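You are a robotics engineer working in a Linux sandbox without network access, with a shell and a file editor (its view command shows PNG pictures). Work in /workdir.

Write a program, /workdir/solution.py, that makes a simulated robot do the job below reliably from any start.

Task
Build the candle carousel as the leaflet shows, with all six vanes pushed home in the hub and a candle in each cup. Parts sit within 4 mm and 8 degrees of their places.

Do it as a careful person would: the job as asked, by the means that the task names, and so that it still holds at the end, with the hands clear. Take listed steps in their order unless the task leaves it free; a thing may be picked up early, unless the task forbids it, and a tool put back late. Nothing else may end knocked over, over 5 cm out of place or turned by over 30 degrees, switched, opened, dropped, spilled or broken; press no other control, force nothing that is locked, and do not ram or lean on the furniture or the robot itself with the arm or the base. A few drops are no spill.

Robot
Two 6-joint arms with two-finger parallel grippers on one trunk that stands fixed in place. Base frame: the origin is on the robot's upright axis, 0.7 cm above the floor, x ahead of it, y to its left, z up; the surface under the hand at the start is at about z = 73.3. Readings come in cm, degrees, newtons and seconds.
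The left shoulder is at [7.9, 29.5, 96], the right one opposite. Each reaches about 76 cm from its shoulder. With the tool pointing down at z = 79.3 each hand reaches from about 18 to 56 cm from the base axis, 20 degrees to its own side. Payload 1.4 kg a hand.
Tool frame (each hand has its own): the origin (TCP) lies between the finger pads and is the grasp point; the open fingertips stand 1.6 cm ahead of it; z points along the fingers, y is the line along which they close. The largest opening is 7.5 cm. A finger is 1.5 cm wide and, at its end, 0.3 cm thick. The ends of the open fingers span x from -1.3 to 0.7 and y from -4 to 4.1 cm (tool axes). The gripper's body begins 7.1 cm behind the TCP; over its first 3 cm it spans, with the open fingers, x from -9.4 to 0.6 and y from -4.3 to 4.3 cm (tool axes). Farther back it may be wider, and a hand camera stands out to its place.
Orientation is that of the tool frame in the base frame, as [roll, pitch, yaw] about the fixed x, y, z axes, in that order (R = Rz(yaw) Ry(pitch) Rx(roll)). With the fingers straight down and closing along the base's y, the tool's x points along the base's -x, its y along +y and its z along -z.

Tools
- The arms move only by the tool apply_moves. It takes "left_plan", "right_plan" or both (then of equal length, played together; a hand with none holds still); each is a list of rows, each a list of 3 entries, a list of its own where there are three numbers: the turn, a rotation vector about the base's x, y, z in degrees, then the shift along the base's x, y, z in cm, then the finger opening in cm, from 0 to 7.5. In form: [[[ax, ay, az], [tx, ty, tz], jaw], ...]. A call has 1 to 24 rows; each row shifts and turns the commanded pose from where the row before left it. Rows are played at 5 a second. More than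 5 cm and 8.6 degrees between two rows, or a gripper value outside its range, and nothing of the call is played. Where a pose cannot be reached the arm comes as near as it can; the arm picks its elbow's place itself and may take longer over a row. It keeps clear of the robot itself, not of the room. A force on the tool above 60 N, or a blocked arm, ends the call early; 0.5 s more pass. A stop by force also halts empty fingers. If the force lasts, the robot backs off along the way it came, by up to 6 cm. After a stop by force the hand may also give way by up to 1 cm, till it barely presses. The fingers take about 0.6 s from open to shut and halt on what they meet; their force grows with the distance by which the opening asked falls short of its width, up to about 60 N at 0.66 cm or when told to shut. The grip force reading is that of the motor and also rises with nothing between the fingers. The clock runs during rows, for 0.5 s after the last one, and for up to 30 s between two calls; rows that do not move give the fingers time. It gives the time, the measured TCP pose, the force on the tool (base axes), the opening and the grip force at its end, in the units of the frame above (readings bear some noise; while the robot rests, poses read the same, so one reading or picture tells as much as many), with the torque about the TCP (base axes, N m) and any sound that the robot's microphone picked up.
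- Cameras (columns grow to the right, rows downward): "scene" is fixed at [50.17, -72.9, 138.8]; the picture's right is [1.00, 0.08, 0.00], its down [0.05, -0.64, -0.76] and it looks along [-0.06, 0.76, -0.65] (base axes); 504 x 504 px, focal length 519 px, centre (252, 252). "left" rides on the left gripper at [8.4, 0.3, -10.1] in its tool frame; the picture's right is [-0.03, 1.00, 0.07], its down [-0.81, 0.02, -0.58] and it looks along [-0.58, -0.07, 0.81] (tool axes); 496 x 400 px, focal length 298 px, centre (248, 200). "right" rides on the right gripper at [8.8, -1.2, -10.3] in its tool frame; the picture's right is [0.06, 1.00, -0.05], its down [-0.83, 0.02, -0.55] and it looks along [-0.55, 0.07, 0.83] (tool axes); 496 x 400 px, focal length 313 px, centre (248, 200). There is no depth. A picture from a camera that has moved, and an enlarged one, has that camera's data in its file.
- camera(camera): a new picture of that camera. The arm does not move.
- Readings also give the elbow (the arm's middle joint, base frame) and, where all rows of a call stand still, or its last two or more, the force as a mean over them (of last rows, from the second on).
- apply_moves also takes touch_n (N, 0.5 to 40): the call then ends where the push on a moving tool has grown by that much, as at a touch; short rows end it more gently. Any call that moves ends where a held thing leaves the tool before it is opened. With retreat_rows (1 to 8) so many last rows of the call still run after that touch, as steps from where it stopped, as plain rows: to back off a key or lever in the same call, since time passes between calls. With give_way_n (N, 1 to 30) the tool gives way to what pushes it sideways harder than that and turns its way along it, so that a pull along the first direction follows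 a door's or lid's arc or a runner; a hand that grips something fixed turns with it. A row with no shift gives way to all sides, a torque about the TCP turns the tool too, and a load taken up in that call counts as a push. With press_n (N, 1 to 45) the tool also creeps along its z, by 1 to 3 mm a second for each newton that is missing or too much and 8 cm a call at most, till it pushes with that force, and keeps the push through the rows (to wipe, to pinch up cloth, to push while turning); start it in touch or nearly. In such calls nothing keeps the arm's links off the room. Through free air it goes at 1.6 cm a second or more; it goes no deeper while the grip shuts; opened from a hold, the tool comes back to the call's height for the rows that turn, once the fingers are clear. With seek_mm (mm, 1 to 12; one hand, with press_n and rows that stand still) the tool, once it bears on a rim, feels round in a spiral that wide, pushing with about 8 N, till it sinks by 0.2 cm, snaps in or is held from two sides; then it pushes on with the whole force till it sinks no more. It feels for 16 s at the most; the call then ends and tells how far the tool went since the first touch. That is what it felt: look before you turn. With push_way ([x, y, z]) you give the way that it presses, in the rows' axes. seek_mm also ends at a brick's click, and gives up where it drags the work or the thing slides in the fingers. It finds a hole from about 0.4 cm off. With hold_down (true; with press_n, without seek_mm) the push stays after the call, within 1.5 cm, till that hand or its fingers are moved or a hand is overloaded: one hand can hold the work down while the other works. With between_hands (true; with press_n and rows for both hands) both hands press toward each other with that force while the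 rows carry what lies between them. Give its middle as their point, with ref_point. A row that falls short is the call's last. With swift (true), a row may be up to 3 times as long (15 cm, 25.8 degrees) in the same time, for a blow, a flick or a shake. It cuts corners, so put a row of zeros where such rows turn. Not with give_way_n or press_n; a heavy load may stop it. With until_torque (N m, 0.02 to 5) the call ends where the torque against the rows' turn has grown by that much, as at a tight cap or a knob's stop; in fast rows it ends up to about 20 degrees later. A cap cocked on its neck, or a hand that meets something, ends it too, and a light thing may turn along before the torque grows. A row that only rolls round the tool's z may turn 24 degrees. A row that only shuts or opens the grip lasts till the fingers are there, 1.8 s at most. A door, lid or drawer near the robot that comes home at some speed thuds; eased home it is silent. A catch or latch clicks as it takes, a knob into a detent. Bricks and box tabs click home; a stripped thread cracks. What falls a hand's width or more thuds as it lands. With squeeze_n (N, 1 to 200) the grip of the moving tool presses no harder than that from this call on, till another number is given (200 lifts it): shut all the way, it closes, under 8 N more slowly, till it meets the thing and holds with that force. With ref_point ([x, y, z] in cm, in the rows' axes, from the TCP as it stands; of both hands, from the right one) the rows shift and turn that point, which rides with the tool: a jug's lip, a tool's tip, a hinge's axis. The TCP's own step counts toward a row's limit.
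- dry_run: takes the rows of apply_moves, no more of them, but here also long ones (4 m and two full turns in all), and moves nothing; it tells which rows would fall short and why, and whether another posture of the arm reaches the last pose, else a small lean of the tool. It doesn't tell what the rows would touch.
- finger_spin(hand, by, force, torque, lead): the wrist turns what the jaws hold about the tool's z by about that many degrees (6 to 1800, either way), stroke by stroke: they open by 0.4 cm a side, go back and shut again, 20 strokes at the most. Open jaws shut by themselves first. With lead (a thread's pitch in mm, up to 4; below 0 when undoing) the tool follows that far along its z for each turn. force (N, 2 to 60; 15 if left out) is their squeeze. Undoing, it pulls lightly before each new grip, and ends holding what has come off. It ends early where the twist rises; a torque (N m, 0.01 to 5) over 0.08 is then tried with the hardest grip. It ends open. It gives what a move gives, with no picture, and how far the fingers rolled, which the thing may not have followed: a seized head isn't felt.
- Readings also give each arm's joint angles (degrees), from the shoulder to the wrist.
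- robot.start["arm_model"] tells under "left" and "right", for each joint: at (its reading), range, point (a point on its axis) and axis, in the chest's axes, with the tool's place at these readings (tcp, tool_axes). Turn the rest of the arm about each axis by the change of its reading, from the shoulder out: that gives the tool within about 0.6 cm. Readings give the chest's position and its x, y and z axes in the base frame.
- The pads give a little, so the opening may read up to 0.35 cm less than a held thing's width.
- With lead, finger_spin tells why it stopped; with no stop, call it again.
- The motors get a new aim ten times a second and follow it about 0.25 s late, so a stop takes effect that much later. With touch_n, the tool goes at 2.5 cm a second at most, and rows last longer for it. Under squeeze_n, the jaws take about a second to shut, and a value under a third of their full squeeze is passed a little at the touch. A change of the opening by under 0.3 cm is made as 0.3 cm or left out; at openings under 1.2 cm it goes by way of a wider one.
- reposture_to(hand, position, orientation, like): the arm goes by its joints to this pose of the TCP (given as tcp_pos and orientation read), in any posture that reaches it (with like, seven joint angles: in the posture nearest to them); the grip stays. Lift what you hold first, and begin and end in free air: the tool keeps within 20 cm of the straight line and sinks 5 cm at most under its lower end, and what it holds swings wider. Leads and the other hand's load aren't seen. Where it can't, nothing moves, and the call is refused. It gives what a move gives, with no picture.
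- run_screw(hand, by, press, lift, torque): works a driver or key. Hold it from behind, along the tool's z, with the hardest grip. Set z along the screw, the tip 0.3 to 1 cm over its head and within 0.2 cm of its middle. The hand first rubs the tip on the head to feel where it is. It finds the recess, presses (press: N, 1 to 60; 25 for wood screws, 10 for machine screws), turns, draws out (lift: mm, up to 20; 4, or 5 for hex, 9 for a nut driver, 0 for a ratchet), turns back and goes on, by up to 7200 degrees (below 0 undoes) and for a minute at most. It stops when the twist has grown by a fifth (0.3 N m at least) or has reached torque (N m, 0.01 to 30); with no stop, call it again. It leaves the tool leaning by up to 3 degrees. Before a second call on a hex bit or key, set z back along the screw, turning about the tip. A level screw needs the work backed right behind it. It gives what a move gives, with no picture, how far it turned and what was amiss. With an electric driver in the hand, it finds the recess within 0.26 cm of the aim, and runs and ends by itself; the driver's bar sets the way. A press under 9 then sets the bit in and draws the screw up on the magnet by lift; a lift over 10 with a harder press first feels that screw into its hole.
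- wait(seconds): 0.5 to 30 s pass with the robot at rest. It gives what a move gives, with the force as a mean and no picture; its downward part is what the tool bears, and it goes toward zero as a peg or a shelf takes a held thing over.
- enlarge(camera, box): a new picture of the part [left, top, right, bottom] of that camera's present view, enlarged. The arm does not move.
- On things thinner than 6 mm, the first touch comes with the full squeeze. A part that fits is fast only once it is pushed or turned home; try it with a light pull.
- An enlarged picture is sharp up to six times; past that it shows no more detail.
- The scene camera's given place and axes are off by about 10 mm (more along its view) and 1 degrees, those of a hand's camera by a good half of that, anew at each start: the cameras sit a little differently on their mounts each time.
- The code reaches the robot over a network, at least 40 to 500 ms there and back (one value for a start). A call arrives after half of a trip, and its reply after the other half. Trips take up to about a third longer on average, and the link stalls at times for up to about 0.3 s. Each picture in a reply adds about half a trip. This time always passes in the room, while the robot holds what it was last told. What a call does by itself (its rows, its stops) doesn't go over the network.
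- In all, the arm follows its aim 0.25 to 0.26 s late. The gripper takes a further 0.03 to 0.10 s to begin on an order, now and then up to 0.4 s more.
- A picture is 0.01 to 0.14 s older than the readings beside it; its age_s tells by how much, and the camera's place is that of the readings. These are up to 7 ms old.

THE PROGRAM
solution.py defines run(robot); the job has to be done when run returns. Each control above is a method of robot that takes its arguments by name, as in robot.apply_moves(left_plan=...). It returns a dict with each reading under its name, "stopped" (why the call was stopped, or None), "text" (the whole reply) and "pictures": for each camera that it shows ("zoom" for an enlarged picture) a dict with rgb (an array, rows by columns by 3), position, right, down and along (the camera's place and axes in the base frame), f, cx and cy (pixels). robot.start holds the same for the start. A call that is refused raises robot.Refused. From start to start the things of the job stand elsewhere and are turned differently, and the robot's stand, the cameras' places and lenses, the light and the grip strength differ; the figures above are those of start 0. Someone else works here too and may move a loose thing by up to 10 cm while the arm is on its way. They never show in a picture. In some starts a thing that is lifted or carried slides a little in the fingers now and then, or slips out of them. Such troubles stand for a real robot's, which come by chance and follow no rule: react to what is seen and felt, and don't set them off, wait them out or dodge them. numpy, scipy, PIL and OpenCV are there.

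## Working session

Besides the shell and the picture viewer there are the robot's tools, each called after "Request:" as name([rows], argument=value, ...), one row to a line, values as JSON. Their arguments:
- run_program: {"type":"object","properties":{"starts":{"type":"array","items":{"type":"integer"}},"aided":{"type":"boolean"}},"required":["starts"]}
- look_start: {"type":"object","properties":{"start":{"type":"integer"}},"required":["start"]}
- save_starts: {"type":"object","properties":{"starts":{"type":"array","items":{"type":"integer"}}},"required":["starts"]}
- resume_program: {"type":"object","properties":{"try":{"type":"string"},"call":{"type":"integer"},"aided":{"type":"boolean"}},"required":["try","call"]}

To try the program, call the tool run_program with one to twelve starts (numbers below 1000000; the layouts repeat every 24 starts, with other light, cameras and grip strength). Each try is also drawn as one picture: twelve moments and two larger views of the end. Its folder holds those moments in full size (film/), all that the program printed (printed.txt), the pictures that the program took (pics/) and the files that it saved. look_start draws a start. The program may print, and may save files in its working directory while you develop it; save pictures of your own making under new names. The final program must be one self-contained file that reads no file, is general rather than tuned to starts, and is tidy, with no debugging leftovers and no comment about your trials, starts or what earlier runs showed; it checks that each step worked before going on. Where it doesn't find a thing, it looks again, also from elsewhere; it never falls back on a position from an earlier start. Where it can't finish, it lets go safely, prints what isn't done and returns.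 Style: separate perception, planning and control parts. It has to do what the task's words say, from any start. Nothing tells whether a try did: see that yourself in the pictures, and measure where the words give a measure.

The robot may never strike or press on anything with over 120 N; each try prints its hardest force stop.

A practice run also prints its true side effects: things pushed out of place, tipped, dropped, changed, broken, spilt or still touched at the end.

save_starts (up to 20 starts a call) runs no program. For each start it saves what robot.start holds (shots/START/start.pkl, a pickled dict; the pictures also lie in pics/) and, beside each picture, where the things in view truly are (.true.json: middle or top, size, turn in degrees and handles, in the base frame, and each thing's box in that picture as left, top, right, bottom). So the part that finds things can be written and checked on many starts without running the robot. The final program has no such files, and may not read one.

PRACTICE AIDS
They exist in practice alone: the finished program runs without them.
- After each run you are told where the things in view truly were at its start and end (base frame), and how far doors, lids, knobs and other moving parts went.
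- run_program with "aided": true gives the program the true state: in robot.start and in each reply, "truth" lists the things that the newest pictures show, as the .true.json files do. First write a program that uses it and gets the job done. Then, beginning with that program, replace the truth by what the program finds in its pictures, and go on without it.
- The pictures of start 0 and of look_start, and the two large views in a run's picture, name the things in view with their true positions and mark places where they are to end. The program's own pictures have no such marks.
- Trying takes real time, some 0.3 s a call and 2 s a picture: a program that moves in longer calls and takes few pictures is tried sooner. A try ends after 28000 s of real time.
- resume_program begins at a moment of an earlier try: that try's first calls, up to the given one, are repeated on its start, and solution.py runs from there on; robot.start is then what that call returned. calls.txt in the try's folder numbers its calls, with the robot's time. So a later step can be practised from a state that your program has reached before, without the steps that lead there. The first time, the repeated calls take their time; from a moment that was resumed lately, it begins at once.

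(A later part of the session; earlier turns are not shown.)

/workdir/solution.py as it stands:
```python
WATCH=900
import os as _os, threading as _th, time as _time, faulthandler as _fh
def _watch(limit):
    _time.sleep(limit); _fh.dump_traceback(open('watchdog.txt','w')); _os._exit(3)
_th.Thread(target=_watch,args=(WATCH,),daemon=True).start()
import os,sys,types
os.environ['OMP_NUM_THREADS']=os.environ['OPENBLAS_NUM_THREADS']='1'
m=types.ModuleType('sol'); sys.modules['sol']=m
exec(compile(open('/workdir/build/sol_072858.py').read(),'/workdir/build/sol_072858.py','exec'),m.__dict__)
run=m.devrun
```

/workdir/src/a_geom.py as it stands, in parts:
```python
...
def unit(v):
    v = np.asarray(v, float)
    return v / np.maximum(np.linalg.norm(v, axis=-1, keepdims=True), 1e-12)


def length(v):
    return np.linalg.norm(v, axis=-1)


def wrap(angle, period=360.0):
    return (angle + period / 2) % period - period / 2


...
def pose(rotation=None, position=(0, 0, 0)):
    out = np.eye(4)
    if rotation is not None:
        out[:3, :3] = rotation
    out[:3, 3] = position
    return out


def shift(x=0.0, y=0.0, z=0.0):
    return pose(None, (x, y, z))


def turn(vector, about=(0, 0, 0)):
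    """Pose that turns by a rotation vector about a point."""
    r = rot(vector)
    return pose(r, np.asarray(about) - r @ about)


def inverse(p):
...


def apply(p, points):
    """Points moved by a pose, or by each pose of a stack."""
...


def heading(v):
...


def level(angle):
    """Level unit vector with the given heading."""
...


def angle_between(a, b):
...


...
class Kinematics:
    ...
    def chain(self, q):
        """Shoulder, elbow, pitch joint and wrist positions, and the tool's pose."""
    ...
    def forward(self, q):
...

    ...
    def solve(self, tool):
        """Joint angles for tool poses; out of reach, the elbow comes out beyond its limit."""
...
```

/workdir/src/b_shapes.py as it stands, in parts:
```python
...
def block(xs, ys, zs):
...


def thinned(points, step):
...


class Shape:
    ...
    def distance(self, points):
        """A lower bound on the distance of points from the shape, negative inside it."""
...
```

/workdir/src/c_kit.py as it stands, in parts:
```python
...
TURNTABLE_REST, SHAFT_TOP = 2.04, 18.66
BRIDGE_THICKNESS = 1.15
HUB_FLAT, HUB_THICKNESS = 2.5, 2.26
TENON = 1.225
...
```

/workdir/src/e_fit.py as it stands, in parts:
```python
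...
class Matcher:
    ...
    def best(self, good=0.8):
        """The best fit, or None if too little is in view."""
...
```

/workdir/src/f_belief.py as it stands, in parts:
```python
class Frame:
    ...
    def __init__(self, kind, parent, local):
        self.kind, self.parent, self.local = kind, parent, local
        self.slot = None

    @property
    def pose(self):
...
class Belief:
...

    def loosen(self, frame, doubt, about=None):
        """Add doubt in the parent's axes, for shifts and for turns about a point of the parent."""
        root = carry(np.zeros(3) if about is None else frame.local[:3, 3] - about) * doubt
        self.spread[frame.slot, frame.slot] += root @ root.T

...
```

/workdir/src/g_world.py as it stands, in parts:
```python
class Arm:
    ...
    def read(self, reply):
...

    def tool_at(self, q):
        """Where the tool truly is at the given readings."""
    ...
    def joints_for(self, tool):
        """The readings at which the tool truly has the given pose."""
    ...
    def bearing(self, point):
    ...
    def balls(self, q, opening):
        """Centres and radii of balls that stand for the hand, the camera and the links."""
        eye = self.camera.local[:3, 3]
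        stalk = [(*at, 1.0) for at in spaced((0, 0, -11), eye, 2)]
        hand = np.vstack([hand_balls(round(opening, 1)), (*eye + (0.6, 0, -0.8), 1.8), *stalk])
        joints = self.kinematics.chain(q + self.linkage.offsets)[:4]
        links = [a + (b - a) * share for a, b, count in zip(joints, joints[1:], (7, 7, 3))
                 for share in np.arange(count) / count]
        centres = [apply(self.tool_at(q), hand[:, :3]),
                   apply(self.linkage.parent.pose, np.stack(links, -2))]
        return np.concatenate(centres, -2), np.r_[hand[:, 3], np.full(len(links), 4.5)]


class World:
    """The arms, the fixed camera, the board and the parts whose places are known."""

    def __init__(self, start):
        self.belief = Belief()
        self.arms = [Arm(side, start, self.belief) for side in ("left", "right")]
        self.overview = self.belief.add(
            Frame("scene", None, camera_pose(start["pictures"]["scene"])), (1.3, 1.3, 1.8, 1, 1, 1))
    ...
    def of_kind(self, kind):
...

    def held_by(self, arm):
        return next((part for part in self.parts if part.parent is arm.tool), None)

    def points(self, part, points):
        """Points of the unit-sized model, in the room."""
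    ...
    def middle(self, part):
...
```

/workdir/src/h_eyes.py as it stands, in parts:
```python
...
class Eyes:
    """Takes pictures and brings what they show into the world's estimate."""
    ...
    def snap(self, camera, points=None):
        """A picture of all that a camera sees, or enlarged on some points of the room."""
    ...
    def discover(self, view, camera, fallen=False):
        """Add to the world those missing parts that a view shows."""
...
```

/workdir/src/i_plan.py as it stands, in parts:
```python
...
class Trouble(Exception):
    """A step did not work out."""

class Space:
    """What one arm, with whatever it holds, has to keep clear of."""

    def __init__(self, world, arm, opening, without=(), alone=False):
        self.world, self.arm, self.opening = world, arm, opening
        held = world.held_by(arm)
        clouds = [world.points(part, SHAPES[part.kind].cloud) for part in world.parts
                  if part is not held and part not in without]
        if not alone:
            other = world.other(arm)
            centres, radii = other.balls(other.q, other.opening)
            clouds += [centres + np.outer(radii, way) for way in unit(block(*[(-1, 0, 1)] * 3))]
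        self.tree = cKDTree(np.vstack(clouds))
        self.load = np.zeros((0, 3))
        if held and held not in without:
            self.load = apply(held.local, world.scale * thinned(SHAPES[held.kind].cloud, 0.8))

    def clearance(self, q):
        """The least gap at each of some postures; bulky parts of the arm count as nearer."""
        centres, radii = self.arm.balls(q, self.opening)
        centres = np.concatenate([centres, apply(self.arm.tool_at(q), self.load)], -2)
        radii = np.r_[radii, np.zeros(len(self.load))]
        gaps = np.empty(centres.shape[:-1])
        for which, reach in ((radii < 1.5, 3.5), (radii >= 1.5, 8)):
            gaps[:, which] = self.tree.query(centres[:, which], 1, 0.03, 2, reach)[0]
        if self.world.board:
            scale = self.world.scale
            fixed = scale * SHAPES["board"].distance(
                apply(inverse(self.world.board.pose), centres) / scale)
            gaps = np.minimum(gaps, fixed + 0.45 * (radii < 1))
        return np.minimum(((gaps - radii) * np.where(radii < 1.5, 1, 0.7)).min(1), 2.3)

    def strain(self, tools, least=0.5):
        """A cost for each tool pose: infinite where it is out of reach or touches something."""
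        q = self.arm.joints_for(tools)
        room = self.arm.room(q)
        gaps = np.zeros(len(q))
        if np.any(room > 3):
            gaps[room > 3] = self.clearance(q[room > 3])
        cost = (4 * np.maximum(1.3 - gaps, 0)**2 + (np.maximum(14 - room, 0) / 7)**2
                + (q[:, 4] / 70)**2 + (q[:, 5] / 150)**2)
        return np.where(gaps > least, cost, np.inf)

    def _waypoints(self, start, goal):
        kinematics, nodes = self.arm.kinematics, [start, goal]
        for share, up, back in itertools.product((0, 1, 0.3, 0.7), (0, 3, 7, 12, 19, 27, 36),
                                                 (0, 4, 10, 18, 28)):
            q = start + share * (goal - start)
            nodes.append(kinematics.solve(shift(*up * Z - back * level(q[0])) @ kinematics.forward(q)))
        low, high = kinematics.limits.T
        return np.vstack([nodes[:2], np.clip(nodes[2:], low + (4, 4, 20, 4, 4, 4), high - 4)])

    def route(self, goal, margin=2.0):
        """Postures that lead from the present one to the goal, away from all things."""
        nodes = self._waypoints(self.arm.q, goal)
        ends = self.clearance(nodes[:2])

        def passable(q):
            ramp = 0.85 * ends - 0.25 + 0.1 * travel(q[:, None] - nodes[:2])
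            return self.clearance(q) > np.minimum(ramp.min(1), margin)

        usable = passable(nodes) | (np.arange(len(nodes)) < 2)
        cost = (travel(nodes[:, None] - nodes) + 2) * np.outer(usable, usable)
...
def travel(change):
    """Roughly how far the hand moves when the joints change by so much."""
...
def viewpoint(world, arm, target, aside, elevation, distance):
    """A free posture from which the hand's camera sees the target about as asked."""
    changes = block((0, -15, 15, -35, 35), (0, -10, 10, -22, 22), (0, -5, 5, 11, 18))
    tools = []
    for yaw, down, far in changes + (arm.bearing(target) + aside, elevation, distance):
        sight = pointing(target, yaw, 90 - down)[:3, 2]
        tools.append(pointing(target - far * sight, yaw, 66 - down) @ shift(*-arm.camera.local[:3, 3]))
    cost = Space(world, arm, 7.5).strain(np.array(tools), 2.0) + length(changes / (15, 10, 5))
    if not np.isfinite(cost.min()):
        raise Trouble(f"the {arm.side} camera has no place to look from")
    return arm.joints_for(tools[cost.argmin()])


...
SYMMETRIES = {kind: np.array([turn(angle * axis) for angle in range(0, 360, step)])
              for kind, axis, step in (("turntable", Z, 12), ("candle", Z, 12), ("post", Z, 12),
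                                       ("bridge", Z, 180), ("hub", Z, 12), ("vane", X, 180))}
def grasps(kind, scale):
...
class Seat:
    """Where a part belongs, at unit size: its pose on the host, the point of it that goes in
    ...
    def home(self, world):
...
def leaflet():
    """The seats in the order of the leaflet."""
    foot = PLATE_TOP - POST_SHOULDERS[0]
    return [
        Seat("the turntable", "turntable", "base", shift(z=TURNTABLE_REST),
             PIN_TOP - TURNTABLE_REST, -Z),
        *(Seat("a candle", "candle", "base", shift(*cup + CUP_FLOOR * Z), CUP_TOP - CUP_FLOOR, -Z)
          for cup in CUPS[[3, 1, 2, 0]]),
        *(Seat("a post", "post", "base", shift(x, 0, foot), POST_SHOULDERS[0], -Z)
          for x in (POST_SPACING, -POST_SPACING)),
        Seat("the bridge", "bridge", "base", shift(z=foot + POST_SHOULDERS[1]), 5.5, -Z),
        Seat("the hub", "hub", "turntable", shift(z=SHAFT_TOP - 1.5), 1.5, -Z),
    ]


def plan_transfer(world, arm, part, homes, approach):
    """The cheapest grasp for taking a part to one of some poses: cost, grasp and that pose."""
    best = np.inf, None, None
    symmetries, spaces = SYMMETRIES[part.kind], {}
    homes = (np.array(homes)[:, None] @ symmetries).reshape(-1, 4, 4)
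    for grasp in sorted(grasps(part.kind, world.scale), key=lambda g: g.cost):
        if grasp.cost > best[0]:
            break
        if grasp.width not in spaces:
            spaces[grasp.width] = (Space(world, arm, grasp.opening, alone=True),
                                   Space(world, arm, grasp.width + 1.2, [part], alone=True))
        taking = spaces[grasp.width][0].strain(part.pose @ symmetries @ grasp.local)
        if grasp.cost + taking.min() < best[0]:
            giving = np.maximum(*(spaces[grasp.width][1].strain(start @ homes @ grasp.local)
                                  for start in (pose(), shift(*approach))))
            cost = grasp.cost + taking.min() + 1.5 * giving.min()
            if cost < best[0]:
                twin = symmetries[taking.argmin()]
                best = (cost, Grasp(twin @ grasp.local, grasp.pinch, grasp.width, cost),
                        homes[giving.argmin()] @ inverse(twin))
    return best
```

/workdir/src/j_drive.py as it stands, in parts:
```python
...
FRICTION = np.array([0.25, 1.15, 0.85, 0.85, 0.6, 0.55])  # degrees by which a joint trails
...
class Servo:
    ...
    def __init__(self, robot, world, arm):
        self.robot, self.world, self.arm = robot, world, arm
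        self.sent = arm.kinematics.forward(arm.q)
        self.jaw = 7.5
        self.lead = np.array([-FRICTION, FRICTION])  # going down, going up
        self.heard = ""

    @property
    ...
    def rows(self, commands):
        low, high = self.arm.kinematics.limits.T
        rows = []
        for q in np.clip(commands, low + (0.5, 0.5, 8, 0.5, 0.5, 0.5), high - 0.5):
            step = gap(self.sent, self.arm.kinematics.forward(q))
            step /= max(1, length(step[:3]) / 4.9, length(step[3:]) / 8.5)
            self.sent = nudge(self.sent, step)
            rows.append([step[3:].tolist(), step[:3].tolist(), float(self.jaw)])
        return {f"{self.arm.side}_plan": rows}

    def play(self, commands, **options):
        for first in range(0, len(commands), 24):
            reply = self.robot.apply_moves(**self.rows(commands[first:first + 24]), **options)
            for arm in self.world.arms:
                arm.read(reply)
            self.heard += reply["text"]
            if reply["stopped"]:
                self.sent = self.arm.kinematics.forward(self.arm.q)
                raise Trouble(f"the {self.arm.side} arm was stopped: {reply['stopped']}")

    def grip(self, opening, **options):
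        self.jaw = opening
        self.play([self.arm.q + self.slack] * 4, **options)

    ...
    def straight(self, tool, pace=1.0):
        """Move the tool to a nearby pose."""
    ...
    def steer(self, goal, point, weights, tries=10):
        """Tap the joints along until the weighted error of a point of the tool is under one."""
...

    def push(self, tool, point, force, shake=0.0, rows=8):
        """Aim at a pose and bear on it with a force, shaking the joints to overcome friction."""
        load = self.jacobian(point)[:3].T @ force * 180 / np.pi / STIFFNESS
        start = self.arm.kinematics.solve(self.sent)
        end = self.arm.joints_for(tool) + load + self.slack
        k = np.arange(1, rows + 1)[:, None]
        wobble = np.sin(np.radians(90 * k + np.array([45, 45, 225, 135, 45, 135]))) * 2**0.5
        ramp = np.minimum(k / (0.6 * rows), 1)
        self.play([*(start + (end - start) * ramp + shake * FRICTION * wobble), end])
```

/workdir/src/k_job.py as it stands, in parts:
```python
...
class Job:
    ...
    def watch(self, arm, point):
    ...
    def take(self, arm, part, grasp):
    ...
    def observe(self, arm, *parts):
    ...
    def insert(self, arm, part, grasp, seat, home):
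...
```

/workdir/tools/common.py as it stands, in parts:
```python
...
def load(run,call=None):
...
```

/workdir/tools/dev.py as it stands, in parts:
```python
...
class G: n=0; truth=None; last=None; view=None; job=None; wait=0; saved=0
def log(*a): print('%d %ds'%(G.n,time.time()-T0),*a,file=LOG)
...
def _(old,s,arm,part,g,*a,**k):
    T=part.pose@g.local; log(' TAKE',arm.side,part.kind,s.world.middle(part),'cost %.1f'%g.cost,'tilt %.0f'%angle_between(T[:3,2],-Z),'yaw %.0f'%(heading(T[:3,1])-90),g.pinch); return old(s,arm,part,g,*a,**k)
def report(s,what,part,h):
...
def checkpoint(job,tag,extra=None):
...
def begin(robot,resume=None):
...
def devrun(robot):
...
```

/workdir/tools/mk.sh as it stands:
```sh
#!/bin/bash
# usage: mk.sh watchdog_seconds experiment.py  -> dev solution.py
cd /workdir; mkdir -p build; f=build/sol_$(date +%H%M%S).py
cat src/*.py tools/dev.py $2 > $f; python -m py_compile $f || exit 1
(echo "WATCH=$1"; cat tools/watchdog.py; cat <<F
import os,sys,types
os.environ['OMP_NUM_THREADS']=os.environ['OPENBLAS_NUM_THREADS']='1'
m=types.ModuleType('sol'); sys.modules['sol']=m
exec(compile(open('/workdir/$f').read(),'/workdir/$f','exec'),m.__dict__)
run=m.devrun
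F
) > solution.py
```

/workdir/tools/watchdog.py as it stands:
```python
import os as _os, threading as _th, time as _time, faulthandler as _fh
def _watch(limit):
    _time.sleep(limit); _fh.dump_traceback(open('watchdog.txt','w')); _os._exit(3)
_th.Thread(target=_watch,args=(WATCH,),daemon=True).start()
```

View /workdir/runs/015_start5/film.png

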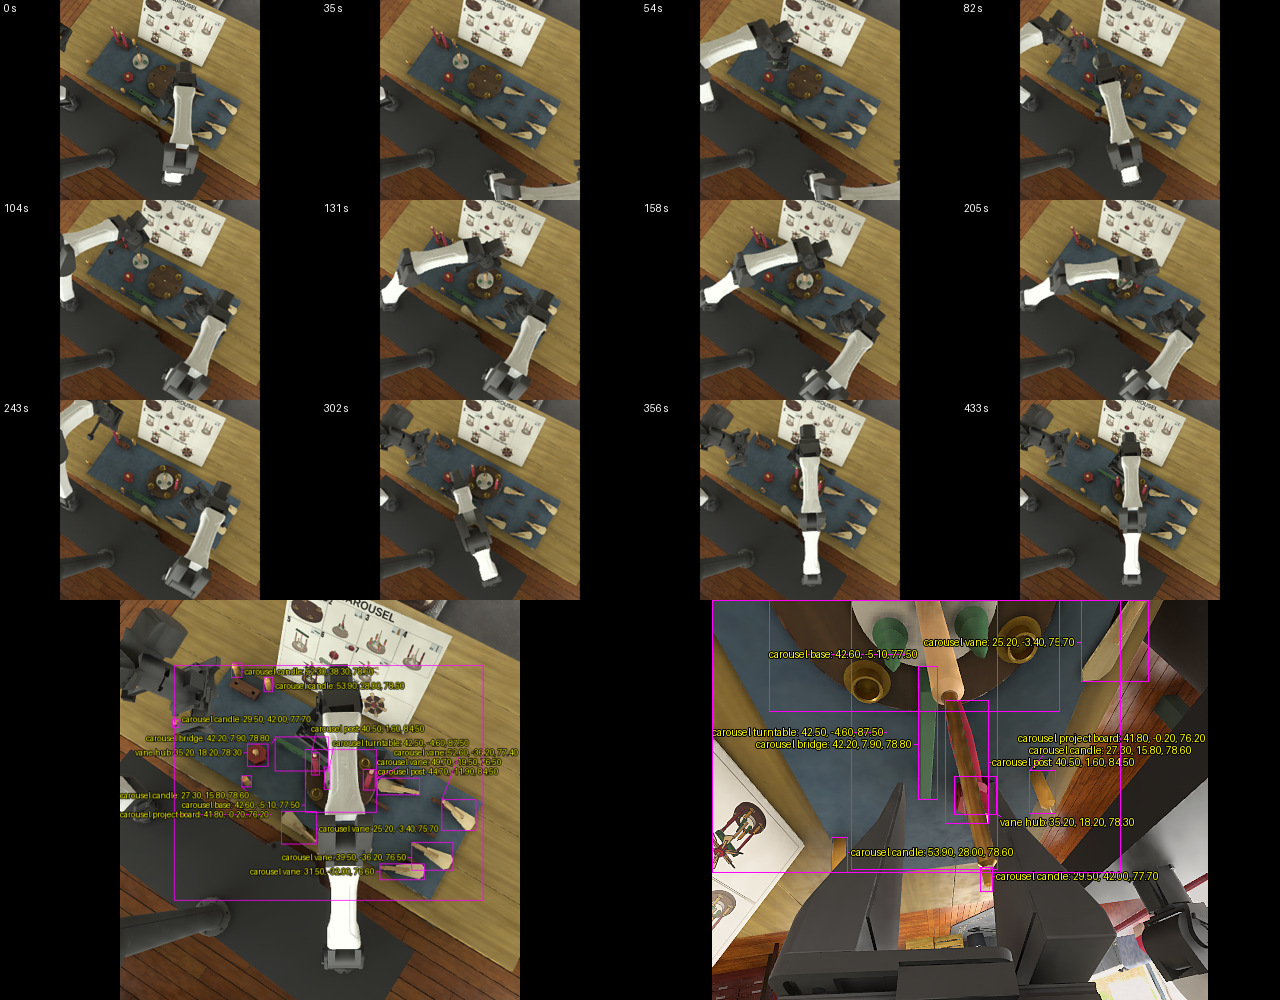

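```bash
cd /workdir
cp -r src /tmp/src_015
python - <<'E'
def sub(p,a,b,n=1):
    s=open(p).read(); assert a in s,(p,a); open(p,'w').write(s.replace(a,b) if n==0 else s.replace(a,b,n))
sub('src/f_belief.py','''        self.slot = None
''','''        self.slot = None
        self.misses = 0
''')
sub('src/f_belief.py','''    def loosen(self''','''    def remove(self, frame):
        self.spread = np.delete(np.delete(self.spread, frame.slot, 0), frame.slot, 1)
        self.frames.remove(frame)
        for i, each in enumerate(self.frames):
            each.slot = slice(1 + 6 * i, 7 + 6 * i)

    def loosen(self''')
sub('src/g_world.py','''        return np.concatenate(centres, -2), np.r_[hand[:, 3], np.full(len(links), 4.5)]
''','''        return np.concatenate(centres, -2), np.r_[hand[:, 3], np.full(len(links), 4.5)]

    def guard(self, q):
        """Centres and radii of the zones that the robot itself keeps free of the other arm."""
        _, elbow, pitch, wrist, tool = self.kinematics.chain(q)
        motor = wrist + 6.5 * np.cross(unit(wrist - pitch), level(q[..., 0] + 90))
        hand = apply(tool, block((-6, 0), (-4, 4), (-7,)))
        links = np.stack([elbow, (elbow + pitch) / 2, pitch, wrist, motor], -2)
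        return np.concatenate([links, hand], -2), np.array([7, 7, 7.8, 5, 4.5, 2, 2, 2, 2])
''')
sub('src/g_world.py','''    def held_by(self''','''    def loose(self, kind=None):
        """The parts that lie about."""
        return [part for part in self.parts
                if part.parent is self.board and part is not self.base and kind in (None, part.kind)]

    def forget(self, part):
        self.parts.remove(part)
        self.belief.remove(part)

    def held_by(self''')
E
cat > /tmp/t.py <<'E'
exec(open('/workdir/tools/common.py').read())
out,w=pickle.load(open('/workdir/runs/017_start5/probe.pkl','rb')); L,R=w.arms
data=pickle.load(open('/tmp/selfcol.pkl','rb')); B=np.array([d[2] for d in data])>0
(a,ra),(b,rb)=[x.guard(x.kinematics.solve(np.array([d[i] for d in data]))) for i,x in enumerate(w.arms)]
d=(length(a[:,:,None]-b[:,None])-ra[:,None]-rb).min((1,2))
for lo,hi in zip((-20,-4,-3,-2,-1,0,1,2,3,4,6),(-4,-3,-2,-1,0,1,2,3,4,6,50)): m=(d>lo)&(d<=hi); print(lo,hi,m.sum(),B[m].sum())
for i in np.flatnonzero(B&(d>1.5)):
    TL,TR=data[i][:2]; print(d[i].round(1),'R tcp in L',apply(inverse(TL),TR[:3,3]),'L tcp in R',apply(inverse(TR),TL[:3,3]),'Rcam in L',apply(inverse(TL)@TR,[9,0,-10.5]),'Lcam in R',apply(inverse(TR)@TL,[9,0,-10.5]))
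E
timeout 100 python /tmp/t.py
```

```text
-20 -4 1 0
-4 -3 15 15
-3 -2 75 52
-2 -1 110 64
-1 0 75 31
0 1 63 40
1 2 34 9
2 3 19 7
3 4 8 1
4 6 13 4
6 50 30 1
7.4 R tcp in L [11.58  0.24  8.6 ] L tcp in R [-11.57   8.6   -0.42] Rcam in L [22.37  8.28  5.43] Lcam in R [-12.6    4.95 -13.72]
4.2 R tcp in L [ 6.92 -6.94  3.23] L tcp in R [-7.17  7.42 -0.04] Rcam in L [20.07 -2.72  3.96] Lcam in R [ -9.25   1.52 -12.38]
2.1 R tcp in L [5.96 0.6  0.82] L tcp in R [3.55 4.79 0.99] Rcam in L [ 2.88  9.31 -9.47] Lcam in R [ -1.96   2.04 -11.39]
1.8 R tcp in L [-8.76 -9.45 20.1 ] L tcp in R [ -7.31   7.59 -21.42] Rcam in L [ 4.95 -8.35 18.68] Lcam in R [ -7.99   6.32 -35.18]
4.3 R tcp in L [15.27 -8.51  6.53] L tcp in R [-17.11   4.36  -6.05] Rcam in L [26.4  -4.79 -0.8 ] Lcam in R [-10.37  -0.43 -17.14]
1.6 R tcp in L [-6.51  8.19 -2.55] L tcp in R [-0.11  3.1  10.31] Rcam in L [-19.94  11.24  -1.32] Lcam in R [-13.11   7.54  11.92]
5.2 R tcp in L [16.38 -3.46 16.9 ] L tcp in R [-15.9   -8.39 -15.58] Rcam in L [  7.18 -11.86  22.89] Lcam in R [-26.47  -0.89 -10.75]
2.4 R tcp in L [-12.32   4.13 -23.95] L tcp in R [18.42  3.53 19.77] Rcam in L [-21.52  -6.12 -22.73] Lcam in R [ 8.39 13.04 20.29]
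2.8 R tcp in L [19.36 -5.46 11.67] L tcp in R [-12.82   2.41 -19.26] Rcam in L [ 10.04 -15.06  15.19] Lcam in R [-17.74  13.08 -11.96]
2.7 R tcp in L [5.74 4.5  0.8 ] L tcp in R [-5.45 -4.16  2.62] Rcam in L [19.5   4.21 -0.57] Lcam in R [ -5.95  -1.68 -10.97]
1.9 R tcp in L [ 9.82 -7.48 12.64] L tcp in R [-15.05   2.86  -8.8 ] Rcam in L [  2.45 -18.94  14.99] Lcam in R [-18.86  15.    -3.38]
2.1 R tcp in L [  0.13 -13.01  11.19] L tcp in R [-16.42   4.36  -2.41] Rcam in L [ -5.22 -25.33   7.88] Lcam in R [-19.74  17.69  -3.98]
2.4 R tcp in L [ 1.63  7.09 -4.92] L tcp in R [ 1.63 -8.63  0.19] Rcam in L [14.56  5.55 -0.28] Lcam in R [ -3.7   -2.19 -10.83]
2.9 R tcp in L [-2.08  2.38 18.22] L tcp in R [-10.18   7.94 -13.23] Rcam in L [ 9.84 -4.63 17.9 ] Lcam in R [-10.14  16.94 -23.73]
5.4 R tcp in L [25.28 -3.22  4.12] L tcp in R [ -9.33 -20.47 -12.67] Rcam in L [ 22.54 -15.83  -0.86] Lcam in R [-11.59  -7.61 -17.23]
3.6 R tcp in L [-11.82   5.01  -9.55] L tcp in R [15.66 -0.22 -3.29] Rcam in L [-9.03 -3.77  0.76] Lcam in R [18.32  8.74  6.9 ]
```

```bash
cd /workdir && cat > tools/sub.py <<'E'
def sub(p,a,b,n=1):
    p='/workdir/'+p; s=open(p).read(); assert a in s,(p,a); open(p,'w').write(s.replace(a,b) if n==0 else s.replace(a,b,n))
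def cut(p,a,b,new):
    """replace from marker a up to (not including) marker b (None = end)"""
    p='/workdir/'+p; s=open(p).read(); i=s.index(a); k=len(s) if b is None else s.index(b,i); open(p,'w').write(s[:i]+new+s[k:])
E
python - <<'E'
exec(open('/workdir/tools/sub.py').read())
sub('src/g_world.py','''apply(tool, block((-6, 0), (-4, 4), (-7,)))''','''apply(tool, [self.camera.local[:3, 3], (-4.4, 0, -10)])''')
sub('src/g_world.py','''[7, 7, 7.8, 5, 4.5, 2, 2, 2, 2]''','''[7, 7, 7.8, 5, 4.5, 2.5, 4.5]''')
cut('src/i_plan.py','class Space:','    def _waypoints','''class Space:
    """What one arm, with whatever it holds, has to keep clear of.

    `beside` is the other arm's posture, or None if that arm will make way."""

    def __init__(self, world, arm, opening, beside, without=()):
        self.world, self.arm, self.opening = world, arm, opening
        held, other = world.held_by(arm), world.other(arm)
        clouds = [world.points(part, SHAPES[part.kind].cloud) for part in world.parts
                  if part is not held and part not in without]
        self.guard = None if beside is None else other.guard(beside)
        if beside is not None:
            centres, radii = other.balls(beside, other.opening)
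            clouds += [centres + np.outer(radii, way) for way in unit(block(*[(-1, 0, 1)] * 3))]
        self.tree = cKDTree(np.vstack(clouds))
        self.load = np.zeros((0, 3))
        if held and held not in without:
            self.load = apply(held.local, world.scale * thinned(SHAPES[held.kind].cloud, 0.8))

    def clearance(self, q):
        """Three gaps for each posture: to things, to the table's level and to the other arm."""
        world = self.world
        centres, radii = self.arm.balls(q, self.opening)
        centres = np.concatenate([centres, apply(self.arm.tool_at(q), self.load)], -2)
        radii = np.r_[radii, np.zeros(len(self.load))]
        on_board = apply(inverse(world.board.pose), centres)
        gaps = world.scale * SHAPES["board"].distance(on_board / world.scale) + 0.45 * (radii < 1)
        for which, reach in ((radii < 1.5, 3.5), (radii >= 1.5, 8)):
            gaps[:, which] = np.minimum(gaps[:, which],
                                        self.tree.query(centres[:, which], 1, 0.03, 2, reach)[0])
        things = ((gaps - radii) * np.where(radii < 1.5, 1, 0.7)).min(1)
        apart = np.full(len(q), 9.0)
        if self.guard:
            zones, sizes = self.arm.guard(q)
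            apart = (length(zones[:, :, None] - self.guard[0]) - sizes[:, None]
                     - self.guard[1]).min((1, 2))
        return np.minimum(np.c_[things, (on_board[..., 2] - radii).min(1) / 3.5, apart / 2], 2.3)

    def strain(self, tools, least=0.5):
        """A cost for each tool pose: infinite where it is out of reach or touches something."""
        q = self.arm.joints_for(tools)
        room = self.arm.room(q)
        gaps = np.zeros((len(q), 3))
        if np.any(room > 3):
            gaps[room > 3] = self.clearance(q[room > 3])
        gaps = np.minimum(gaps[:, 0], gaps[:, 2] + 0.3)
        cost = (4 * np.maximum(1.3 - gaps, 0)**2 + (np.maximum(14 - room, 0) / 7)**2
                + (q[:, 4] / 70)**2 + (q[:, 5] / 150)**2)
        return np.where(gaps > least, cost, np.inf)

''')
sub('src/i_plan.py','''            ramp = 0.85 * ends - 0.25 + 0.1 * travel(q[:, None] - nodes[:2])
            return self.clearance(q) > np.minimum(ramp.min(1), margin)''','''            ramp = ends - 0.15 * abs(ends) - 0.25 + 0.1 * travel(q[:, None] - nodes[:2])[..., None]
            return np.all(self.clearance(q) > np.minimum(ramp.min(1), margin), 1)''')
sub('src/i_plan.py','''        nodes = self._waypoints(self.arm.q, goal)''','''        if self.arm.room(goal) < 0:
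            raise Trouble(f"the {self.arm.side} arm does not reach")
        nodes = self._waypoints(self.arm.q, goal)''')
sub('src/i_plan.py','''    cost = Space(world, arm, 7.5).strain(np.array(tools), 2.0) + length(changes / (15, 10, 5))''','''    space = Space(world, arm, 7.5, world.other(arm).q)
    cost = space.strain(np.array(tools), 2.0) + length(changes / (15, 10, 5))''')
sub('src/i_plan.py','grasp.opening, alone=True)','grasp.opening, None)')
sub('src/i_plan.py','[part], alone=True)','None, [part])')
sub('src/j_drive.py','''            if reply["stopped"]:
                self.sent = self.arm.kinematics.forward(self.arm.q)
                raise Trouble(f"the {self.arm.side} arm was stopped: {reply['stopped']}")''','''            if reply["stopped"] or "out of reach" in reply["text"]:
                self.sent = self.arm.kinematics.forward(self.arm.q + self.slack)
                raise Trouble(f"the {self.arm.side} arm was stopped on its way")''')
E
cat > /tmp/exp.py <<'E'
def experiment(robot):
    j=begin(robot,('016_start5',243)); w=j.world; L,R=w.arms
    for f in w.belief.frames: f.misses=0
    s=j.seats[-1]
    for k in range(2):
        part=w.of_kind('hub')[0]
        c,g,h=plan_transfer(w,L,part,[s.home(w)],3*Z)
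        if k==0: j.watch(R,h[:3,3])
        try: j.take(L,part,g); break
        except Trouble as t:
            log(t); near=w.middle(part); j.go(L,viewpoint(w,L,near,0,65,30),7.5); w.forget(part); j.eyes.discover(j.eyes.snap(L.camera),L.camera,True)
    j.insert(L,part,g,s,h); checkpoint(j,'after hub')
    G.proxy.camera(camera='scene'); log([x for x in G.truth if x['name'].split()[-1] in('hub','turntable','bridge','post')])
E
tools/mk.sh 1500 /tmp/exp.py; sed -n '243p;54p' runs/016_start5/calls.txt; wc -l runs/016_start5/calls.txt
```

```text
54 115.7 s enlarge
243 358.0 s enlarge
249 runs/016_start5/calls.txt
```

Request:
resume_program(try="016_start5", call=243, aided=true)

```text
start 5: the program ran to its end; ended at 358 s after 0 calls; force stops 0; side effects: the hand isn't clear of fir stage; picture: runs/018_start5/film.png
truly, at the start (base frame, cm): carousel turntable middle [46.9, 18.3, 85.4], turned -168.0 degrees; carousel post middle [49.3, 36.3, 84.4], turned -168.0 degrees; carousel post middle [49.7, 30.4, 84.4], turned -115.0 degrees; carousel bridge middle [30.1, 4.9, 76.4], turned 94.0 degrees; vane hub middle [35.2, 18.2, 78.3], turned 178.0 degrees; carousel vane middle [29.7, -17.2, 76.5], turned -84.0 degrees; carousel vane middle [25.2, -3.4, 75.7], turned 83.0 degrees; carousel vane middle [49.0, -16.7, 76.5], turned 107.0 degrees; carousel vane middle [31.6, -32.0, 76.6], turned -60.0 degrees; carousel vane middle [39.5, -36.1, 76.5], turned -84.0 degrees; carousel vane middle [52.6, -35.9, 77.5], turned -92.0 degrees; carousel candle middle [29.5, 42.0, 77.7], turned 107.0 degrees; carousel candle middle [52.3, 38.3, 78.6], turned -155.0 degrees; carousel candle middle [27.3, 15.8, 78.6], turned -37.0 degrees; carousel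 candle middle [53.9, 28.1, 78.6], turned -73.0 degrees; carousel project board middle [41.8, -0.2, 76.2], turned -86.0 degrees
truly, at the end (base frame, cm): carousel turntable middle [44.5, 0.0, 87.5], turned 177.0 degrees; carousel post middle [44.1, 7.1, 84.5], turned 164.0 degrees; carousel post middle [44.9, -7.0, 84.5], turned -129.0 degrees; carousel bridge middle [44.5, 0.0, 92.0], turned 93.0 degrees; vane hub middle [35.2, 18.2, 78.3], turned 178.0 degrees; carousel vane middle [29.7, -17.2, 76.5], turned -84.0 degrees; carousel vane middle [25.2, -3.4, 75.7], turned 83.0 degrees; carousel vane middle [49.0, -16.7, 76.5], turned 107.0 degrees; carousel vane middle [31.6, -32.0, 76.6], turned -61.0 degrees; carousel vane middle [39.5, -36.1, 76.5], turned -84.0 degrees; carousel vane middle [52.6, -36.0, 77.4], turned -92.0 degrees; carousel candle middle [29.5, 42.0, 77.7], turned 107.0 degrees; carousel candle middle [52.3, 38.3, 78.6], turned -155.0 degrees; carousel candle middle [27.3, 15.8, 78.6], turned -37.0 degrees; carousel candle middle [53.9, 28.1, 78.6], turned -73.0 degrees; carousel base middle [44.5, 0.0, 77.5], turned -86.0 degrees
^^^^^^^^^^^^^^^^^^^^^^^
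  File "/workdir/build/sol_074159.py", line 1449, in go
    route = Space(self.world, arm, max(opening or 0, arm.opening)).route(q)
            ~~~~~^^^^^^^^^^^^^^^^^^^^^^^^^^^^^^^^^^^^^^^^^^^^^^^^^
TypeError: Space.__init__() missing 1 required positional argument: 'beside'
```

```bash
cd /workdir && python - <<'E'
exec(open('/workdir/tools/sub.py').read())
sub('src/k_job.py','max(opening or 0, arm.opening)).route(q)','max(opening or 0, arm.opening), self.world.other(arm).q).route(q)')
E
cat > tools/mock.py <<'E'
# offline smoke test: perfect kinematic robot, perception always "sees" the estimate. usage: mock.py build/sol.py
import sys,types,os,numpy as np
os.makedirs('/tmp/mock',exist_ok=True); os.chdir('/tmp/mock')
m=types.ModuleType('sol'); sys.modules['sol']=m; f=sys.argv[1]
exec(compile(open(f).read(),f,'exec'),m.__dict__)
class Mock:
    class Refused(Exception): pass
    rows=0; pics=0; T={}
    def dry_run(s,**k): return {'text':'every row is in reach'}
    def camera(s,**k): return {'truth':[{'name':'x'}]}
    def apply_moves(s,**k):
        j=m.G.job; r={'text':'','stopped':None}; Mock.rows+=len(k.get('left_plan') or k['right_plan'])+4
        for a in j.world.arms:
            q,o=a.q,a.opening; sv=j.servos[a]
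            if a.side+'_plan' in k:
                T=s.T.get(a.side,a.kinematics.forward(a.q+sv.slack))
                c=a.kinematics.solve(sv.sent)-sv.slack; q=c; o=k[a.side+'_plan'][-1][2]
                if o==0: o=m.G.width.get(a,1)
            r[a.side+'_joint angles']=np.insert(q*a.SIGNS[a.side]+(0,0,0,0,90,0),2,0); r[a.side+'_grip_width']=o; r[a.side+'_ft_force']=[0,0,0]; r[a.side+'_grasp_force']=0
        return r
def snap(*a,**k): Mock.pics+=1; return 1
m.Eyes.snap=snap; m.Eyes.match=lambda *a,**k: True; m.Eyes.discover=lambda *a,**k: None; m.Eyes.panorama=snap
m.G.mock=Mock; m.devrun(Mock()); print('rows',Mock.rows,'pics',Mock.pics)
E
python - <<'E'
exec(open('/workdir/tools/sub.py').read())
sub('tools/dev.py',"saved=0","saved=0; width={}; mock=None")
sub('tools/dev.py',"    T=part.pose@g.local; log(","    G.width[arm]=g.width; T=part.pose@g.local; log(")
E
cat >> tools/mk.sh <<'E'
cp $f build/last.py
E
tools/mk.sh 1500 /tmp/exp.py; timeout 200 python tools/mock.py /workdir/build/last.py; tail -3 /tmp/mock/log.txt
```

```text
rows 206 pics 16
259 1s CHECKPOINT after hub scale 1.0239
260 1s []
260 1s END cpu 2 wait 0
```

Request:
resume_program(try="016_start5", call=243, aided=true)

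```text
start 5: the program ran to its end; ended at 423 s after 44 calls; force stops 0; side effects: none; picture: runs/019_start5/film.png
truly, at the start (base frame, cm): carousel turntable middle [46.9, 18.3, 85.4], turned -168.0 degrees; carousel post middle [49.3, 36.3, 84.4], turned -168.0 degrees; carousel post middle [49.7, 30.4, 84.4], turned -115.0 degrees; carousel bridge middle [30.1, 4.9, 76.4], turned 94.0 degrees; vane hub middle [35.2, 18.2, 78.3], turned 178.0 degrees; carousel vane middle [29.7, -17.2, 76.5], turned -84.0 degrees; carousel vane middle [25.2, -3.4, 75.7], turned 83.0 degrees; carousel vane middle [49.0, -16.7, 76.5], turned 107.0 degrees; carousel vane middle [31.6, -32.0, 76.6], turned -60.0 degrees; carousel vane middle [39.5, -36.1, 76.5], turned -84.0 degrees; carousel vane middle [52.6, -35.9, 77.5], turned -92.0 degrees; carousel candle middle [29.5, 42.0, 77.7], turned 107.0 degrees; carousel candle middle [52.3, 38.3, 78.6], turned -155.0 degrees; carousel candle middle [27.3, 15.8, 78.6], turned -37.0 degrees; carousel candle middle [53.9, 28.1, 78.6], turned -73.0 degrees; carousel project board middle [41.8, -0.2, 76.2], turned -86.0 degrees
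truly, at the end (base frame, cm): carousel turntable middle [44.4, 0.0, 87.5], turned 177.0 degrees; carousel post middle [44.1, 7.1, 84.5], turned 164.0 degrees; carousel post middle [44.9, -7.0, 84.5], turned -129.0 degrees; carousel bridge middle [44.4, 0.1, 92.0], turned 93.0 degrees; vane hub middle [44.4, 0.0, 97.3], turned 106.0 degrees; carousel vane middle [29.7, -17.2, 76.5], turned -84.0 degrees; carousel vane middle [25.2, -3.4, 75.7], turned 83.0 degrees; carousel vane middle [49.0, -16.7, 76.5], turned 107.0 degrees; carousel vane middle [31.6, -32.0, 76.6], turned -61.0 degrees; carousel vane middle [39.5, -36.1, 76.5], turned -84.0 degrees; carousel vane middle [52.6, -36.1, 77.4], turned -92.0 degrees; carousel candle middle [29.5, 42.0, 77.7], turned 107.0 degrees; carousel candle middle [52.3, 38.3, 78.6], turned -155.0 degrees; carousel candle middle [27.3, 15.8, 78.6], turned -37.0 degrees; carousel candle middle [53.9, 28.1, 78.6], turned -73.0 degrees; carousel base middle [44.5, 0.0, 77.5], turned -86.0 degrees
```

```bash
cd /workdir; cut -c1-200 runs/019_start5/log.txt | grep -v "see .* True q\(0.9\|1\)" | head -60; tail -2 runs/019_start5/log.txt
```

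```text
244 3s    glide right 1 [ 31.34 -19.93 112.93] q [ 14. -12.  82.  77.  23. -38.] err [ 0.18  0.89 -0.13  0.04 -0.1   0.26]
244 3s  TAKE left hub [35.29 17.93 77.81] cost 3.8 tilt 30 yaw -39 [-0.15  0.    1.03]
245 7s    glide left 1 [34.91 18.32 85.1 ] q [-19.   5. 133.  18.  -8.  19.] err [ 0.06 -0.19 -0.08  0.22 -0.1   0.02]
246 8s     see left hub False q0.06 n275 s3 [ 0.22 -0.33 -0.43 -0.06 -0.01 -0.02]
246 8s the hub is not where it was
247 11s    glide left 1 [31.15 19.53 95.76] q [-22.  12.  95.  75.   1.   2.] err [ 0.17  0.04 -0.26  0.23 -0.04  0.1 ]
248 14s discover left 15 missing ['candle']
248 14s  TAKE left hub [32.2  22.9  77.74] cost 4.0 tilt 30 yaw 33 [-0.15  0.    1.03]
249 18s    glide left 1 [31.7  22.54 85.25] q [-24.   0. 135.  30.  26. -51.] err [ 0.02  0.29  0.2  -0.36  0.16 -0.03]
251 21s    glide left 1 [31.71 22.53 81.56] q [-23.   6. 139.  20.  26. -51.] err [ 0.22 -0.23  0.01  0.11 -0.05  0.05]
253 23s    glide left 1 [31.71 22.55 80.14] q [-24.   9. 141.  16.  26. -51.] err [ 0.26 -0.17  0.05 -0.08 -0.01 -0.02]
253 23s    steer 0 True 0.6->0.6 [ 0.02  0.1   0.01 -0.05 -0.07  0.22]
254 23s    steer 0 True 0.6->0.6 [ 0.02  0.09  0.05 -0.04 -0.21  0.2 ]
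255 25s    grip 0 1.46 33.3
256 29s    glide left 1 [31.6  22.55 83.53] q [-23.   3. 137.  26.  26. -51.] err [-0.01  0.06 -0.2   0.1  -0.01  0.04]
258 36s    glide left 2 [ 43.67   0.36 102.94] q [-37.  37.  46.  72.  -0.   3.] err [-0.    0.11  0.11 -0.63  0.19  0.13]
259 37s     see left hub True q0.89 n234 s3 [-0.01 -0.03 -0.04  1.57 -0.21  0.09]
261 41s    glide left 1 [ 43.92   0.26 101.36] q [-37.  35.  53.  66.  -0.   4.] err [-0.04 -0.76  0.02 -0.35  0.08 -0.02]
263 44s    steer 2 True 2.3->0.5 [ 0.05 -0.09 -0.15  0.08  0.04 -0.01]
264 44s     see left hub True q0.89 n234 s1 [-0.   -0.    0.01  0.22 -0.    0.08]
268 50s    steer 3 True 3.7->0.2 [ 0.01 -0.02 -0.87  0.27  0.26 -0.03]
269 51s    glide left 1 [ 43.96   0.21 101.92] q [-37.  34.  53.  65.  -0.   4.] err [0.   0.43 0.   0.   0.   0.  ]
269 51s   * hub at 0.25 [-0.    0.02  0.61 -0.1  -0.03  0.03] base [-0.06 -0.02] F [-2.8, 1.8, -2.4] [-0.7, 0.2, -1.3]
270 52s     see left hub True q0.88 n234 s1 [-0.    0.    0.01  0.14 -0.01  0.05]
271 53s    steer 0 True 0.4->0.4 [-0.02 -0.01 -0.65  0.07  0.06 -0.13]
272 55s    glide left 1 [ 44.09   0.17 101.31] q [-37.  35.  53.  65.  -0.   4.] err [ 0.    0.33  0.2  -0.1  -0.1   0.  ]
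272 55s   * hub at -0.4 [ 0.07  0.02 -0.02  0.47  0.53  0.18] base [-0.06 -0.01] F [-2.5, 1.3, -2.8] [-1.6, 0.6, -1.5]
274 62s     see left turntable True q0.83 n164 s6 [ 0.1  -0.1  -0.16 -0.17  0.28  0.23]
274 62s     see left hub True q0.82 n235 s0 [-0.01 -0.02 -0.    0.58 -0.17  0.04]
275 63s     see right turntable True q0.86 n301 s27 [-0.11 -0.05 -0.08  0.07 -0.3  -0.54]
275 63s   * hub shaken [-0.2   0.12 -1.55  0.93  1.74  0.19] base [-0.19 -0.11] F [1.5, -2.0, -0.3] [-1.5, 0.5, -1.1]
276 70s   * hub pushed 2 [-0.19  0.22 -0.68  0.65  0.92  0.19] base [-0.19 -0.11] F [-5.6, 2.6, -3.4] [-1.1, 0.3, -0.9]
277 71s     see left turntable True q0.84 n169 s3 [ 0.04  0.02 -0.02 -0.27  0.   -0.04]
277 71s     see left hub True q0.87 n235 s0 [ 0.01 -0.01  0.03  0.36  0.11  0.11]
278 72s     see right turntable True q0.88 n300 s18 [-0.01 -0.04 -0.04  0.08 -0.25 -0.37]
278 72s   * hub seen [-0.15  0.18 -0.67  0.68  0.94  0.31] base [-0.23 -0.14] F [-5.6, 2.6, -3.4] [-1.1, 0.3, -0.9]
279 79s   * hub pushed 5 [-0.29  0.24 -0.7   0.71  1.02  0.17] base [-0.23 -0.14] F [0.1, 0.2, 3.4] [-1.0, -0.1, -0.5]
280 80s     see left turntable True q0.82 n171 s2 [ 0.02 -0.04 -0.1  -0.15  0.03  0.06]
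280 80s     see left hub True q0.88 n235 s0 [ 0.01 -0.02  0.04  0.59  0.32  0.06]
281 81s     see right turntable True q0.86 n298 s19 [-0.08 -0.03 -0.04  0.06 -0.24 -0.4 ]
281 81s   * hub seen [-0.17  0.16 -0.7   0.75  1.04  0.37] base [-0.3  -0.23] F [0.1, 0.2, 3.4] [-1.0, -0.1, -0.5]
283 88s    grip 3.0 3.05 0.0
284 90s    glide left 1 [ 43.59   0.43 104.4 ] q [-37.  36.  43.  74.  -0.   4.] err [-0.01  0.09  0.36 -0.19 -0.02 -0.06]
285 90s     see left turntable True q0.80 n46 s10 [-0.06  0.27  0.29  0.05  0.22 -0.35]
285 90s     see left hub True q0.89 n268 s8 [ 0.04  0.23  0.26 -0.25 -0.23  0.34]
286 91s     see right turntable True q0.87 n304 s16 [ 0.17 -0.01  0.   -0.11 -0.28  0.59]
286 91s   * hub released [ 0.08 -0.09 -0.64  0.39  0.66  0.15] base [-0.13 -0.09] F [-3.5, 3.9, -3.1] [-1.0, 0.6, -1.6]
286 91s CHECKPOINT after hub scale 1.0233
287 92s [{'name': 'carousel turntable', 'centre': [44.4, 0.0, 87.5], 'size': [9.1, 9.1, 19.1], 'yaw': 177.0, 'tilt': 0, 'foot_top_z': [77.9, 97.0]}, {'name': 'carousel post', 'centre': [44.1, 7.1, 84.
287 92s END cpu 6 wait 86
287 92s [{'name': 'carousel turntable', 'centre': [44.4, 0.0, 87.5], 'size': [9.1, 9.1, 19.1], 'yaw': 177.0, 'tilt': 0, 'foot_top_z': [77.9, 97.0]}, {'name': 'carousel post', 'centre': [44.1, 7.1, 84.5], 'size': [1.7, 1.7, 16.4], 'yaw': 164.0, 'tilt': 0, 'foot_top_z': [76.3, 92.7]}, {'name': 'carousel post', 'centre': [44.9, -7.0, 84.5], 'size': [1.7, 1.7, 16.4], 'yaw': -129.0, 'tilt': 0, 'foot_top_z': [76.3, 92.7]}, {'name': 'carousel bridge', 'centre': [44.4, 0.1, 92.0], 'size': [16.9, 2.6, 1.2], 'yaw': 93.0, 'tilt': 0, 'foot_top_z': [91.4, 92.6]}, {'name': 'vane hub', 'centre': [44.4, 0.0, 97.3], 'size': [5.1, 5.9, 4.8], 'yaw': 106.0, 'tilt': 0, 'foot_top_z': [94.8, 99.7]}]
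287 92s END cpu 6 wait 86
```

```bash
cd /workdir && python - <<'E'
exec(open('/workdir/tools/sub.py').read())
sub('src/c_kit.py','HUB_FLAT, HUB_THICKNESS = 2.5, 2.26','HUB_FLAT, HUB_THICKNESS, HUB_BORE = 2.5, 2.26, 2.11')
sub('src/i_plan.py','''shift(z=SHAFT_TOP - 1.5), 1.5, -Z),
''','''shift(z=SHAFT_TOP - HUB_BORE), HUB_BORE, -Z),
        *(Seat("a vane", "vane", "hub",
               turn(angle * Z) @ shift(HUB_FLAT - TENON, 0, HUB_THICKNESS / 2), TENON, -X)
          for angle in range(0, 360, 60)),
''')
cut('src/j_drive.py','    def play(','    def grip(','''    def play(self, commands, partner=None, **options):
        """Send joint commands; `partner` is the other servo with as many commands of its own."""
        plans = [(self, commands)] + [partner] * bool(partner)
        for first in range(0, len(commands), 24):
            rows = {f"{servo.arm.side}_plan": servo.rows(plan[first:first + 24])
                    for servo, plan in plans}
            reply = self.robot.apply_moves(**rows, **options)
            for arm in self.world.arms:
                arm.read(reply)
            if reply["stopped"] or "out of reach" in reply["text"]:
                for servo, _ in plans:
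                    servo.sent = servo.arm.kinematics.forward(servo.arm.q + servo.slack)
                raise Trouble(f"the {self.arm.side} arm was stopped on its way")

''')
sub('src/j_drive.py','''        return {f"{self.arm.side}_plan": rows}''','''        return rows''')
sub('src/j_drive.py','''        self.heard = ""
''','')
sub('src/j_drive.py','''    def push(self, tool, point, force, shake=0.0, rows=8):
        """Aim''','''    def pushing(self, tool, point, force, shake=0.0, rows=8):
        """Commands that aim''')
sub('src/j_drive.py','''        self.play([*(start + (end - start) * ramp + shake * FRICTION * wobble), end])''','''        return [*(start + (end - start) * ramp + shake * FRICTION * wobble), end]

    def push(self, *how, **more):
        self.play(self.pushing(*how, **more))''')
E
cat > /tmp/exp.py <<'E'
def experiment(robot):
    j=begin(robot,('019_start5',286)); w=j.world; L,R=w.arms; seats=leaflet()[-6:]; hub=w.of_kind('hub')[0]
    plans=[(*plan_transfer(w,R,v,[s.home(w)],0*Z),v,s) for v in w.loose('vane') for s in seats if 0<wrap(heading(-s.home(w)[:3,0])-R.bearing(hub.pose[:3,3]))<60]
    log([(round(p[0],1),w.middle(p[3]).round(),round(heading(-p[3].pose[:3,0]))) for p in plans])
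    c,g,h,v,s=min(plans,key=lambda p:p[0]); way=-h[:3,0]; log('way',heading(way))
    j.go(L,viewpoint(w,L,w.middle(hub),-35,25,25),7.5)
    j.take(R,v,g)
    j.go(R,R.joints_for(shift(*-3*way)@h@inverse(v.local)))
    j.observe(R,hub,v)
    sp=Space(w,L,3.5,R.joints_for(h@inverse(v.local)),[hub]); best=(np.inf,)
    for hg in grasps('hub',w.scale):
        T=hub.pose@SYMMETRIES['hub']@hg.local; c=sp.strain(T)
        if c.min()<best[0]: best=c.min(),T[c.argmin()],hg
    c,T,hg=best; loc=inverse(hub.pose)@T; log('hold',c,angle_between(T[:3,2],-Z),heading(T[:3,2]),L.joints_for(T))
    sl=j.servos[L]; j.go(L,L.joints_for(shift(z=2.5)@T),3.5)
    j.observe(L,hub); sl.straight(hub.pose@loc); j.observe(L,hub)
    sl.steer(hub.pose@loc,hg.pinch,np.diag([8,8,8,.3,.3,.3])); sl.grip(0,squeeze_n=40)
    w.belief.loosen(hub,(.2,.2,.02,1,1,5)); j.observe(L,hub,v)
    checkpoint(j,'held',(v,g,h,s,hg))
E
tools/mk.sh 1500 /tmp/exp.py; timeout 200 python tools/mock.py /workdir/build/last.py; cut -c1-250 /tmp/mock/log.txt
```

```text
   try: experiment(robot)
         ~~~~~~~~~~^^^^^^^
  File "/workdir/build/last.py", line 1705, in experiment
    c,g,h,v,s=min(plans,key=lambda p:p[0]); way=-h[:3,0]; log('way',heading(way))
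                                                 ~^^^^^^
TypeError: 'NoneType' object is not subscriptable

rows 0 pics 0
286 0s [(inf, array([ 31., -32.,  76.]), 119), (inf, array([ 49., -17.,  76.]), -73), (inf, array([25., -4., 75.]), -98), (inf, array([ 39., -37.,  76.]), 95), (inf, array([ 52., -36.,  77.]), 88), (inf, array([ 30., -18.,  76.]), 95)]
286 0s Traceback (most recent call last):
  File "/workdir/build/last.py", line 1698, in devrun
    try: experiment(robot)
         ~~~~~~~~~~^^^^^^^
  File "/workdir/build/last.py", line 1705, in experiment
    c,g,h,v,s=min(plans,key=lambda p:p[0]); way=-h[:3,0]; log('way',heading(way))
                                                 ~^^^^^^
TypeError: 'NoneType' object is not subscriptable

286 0s END cpu 1 wait 0
```

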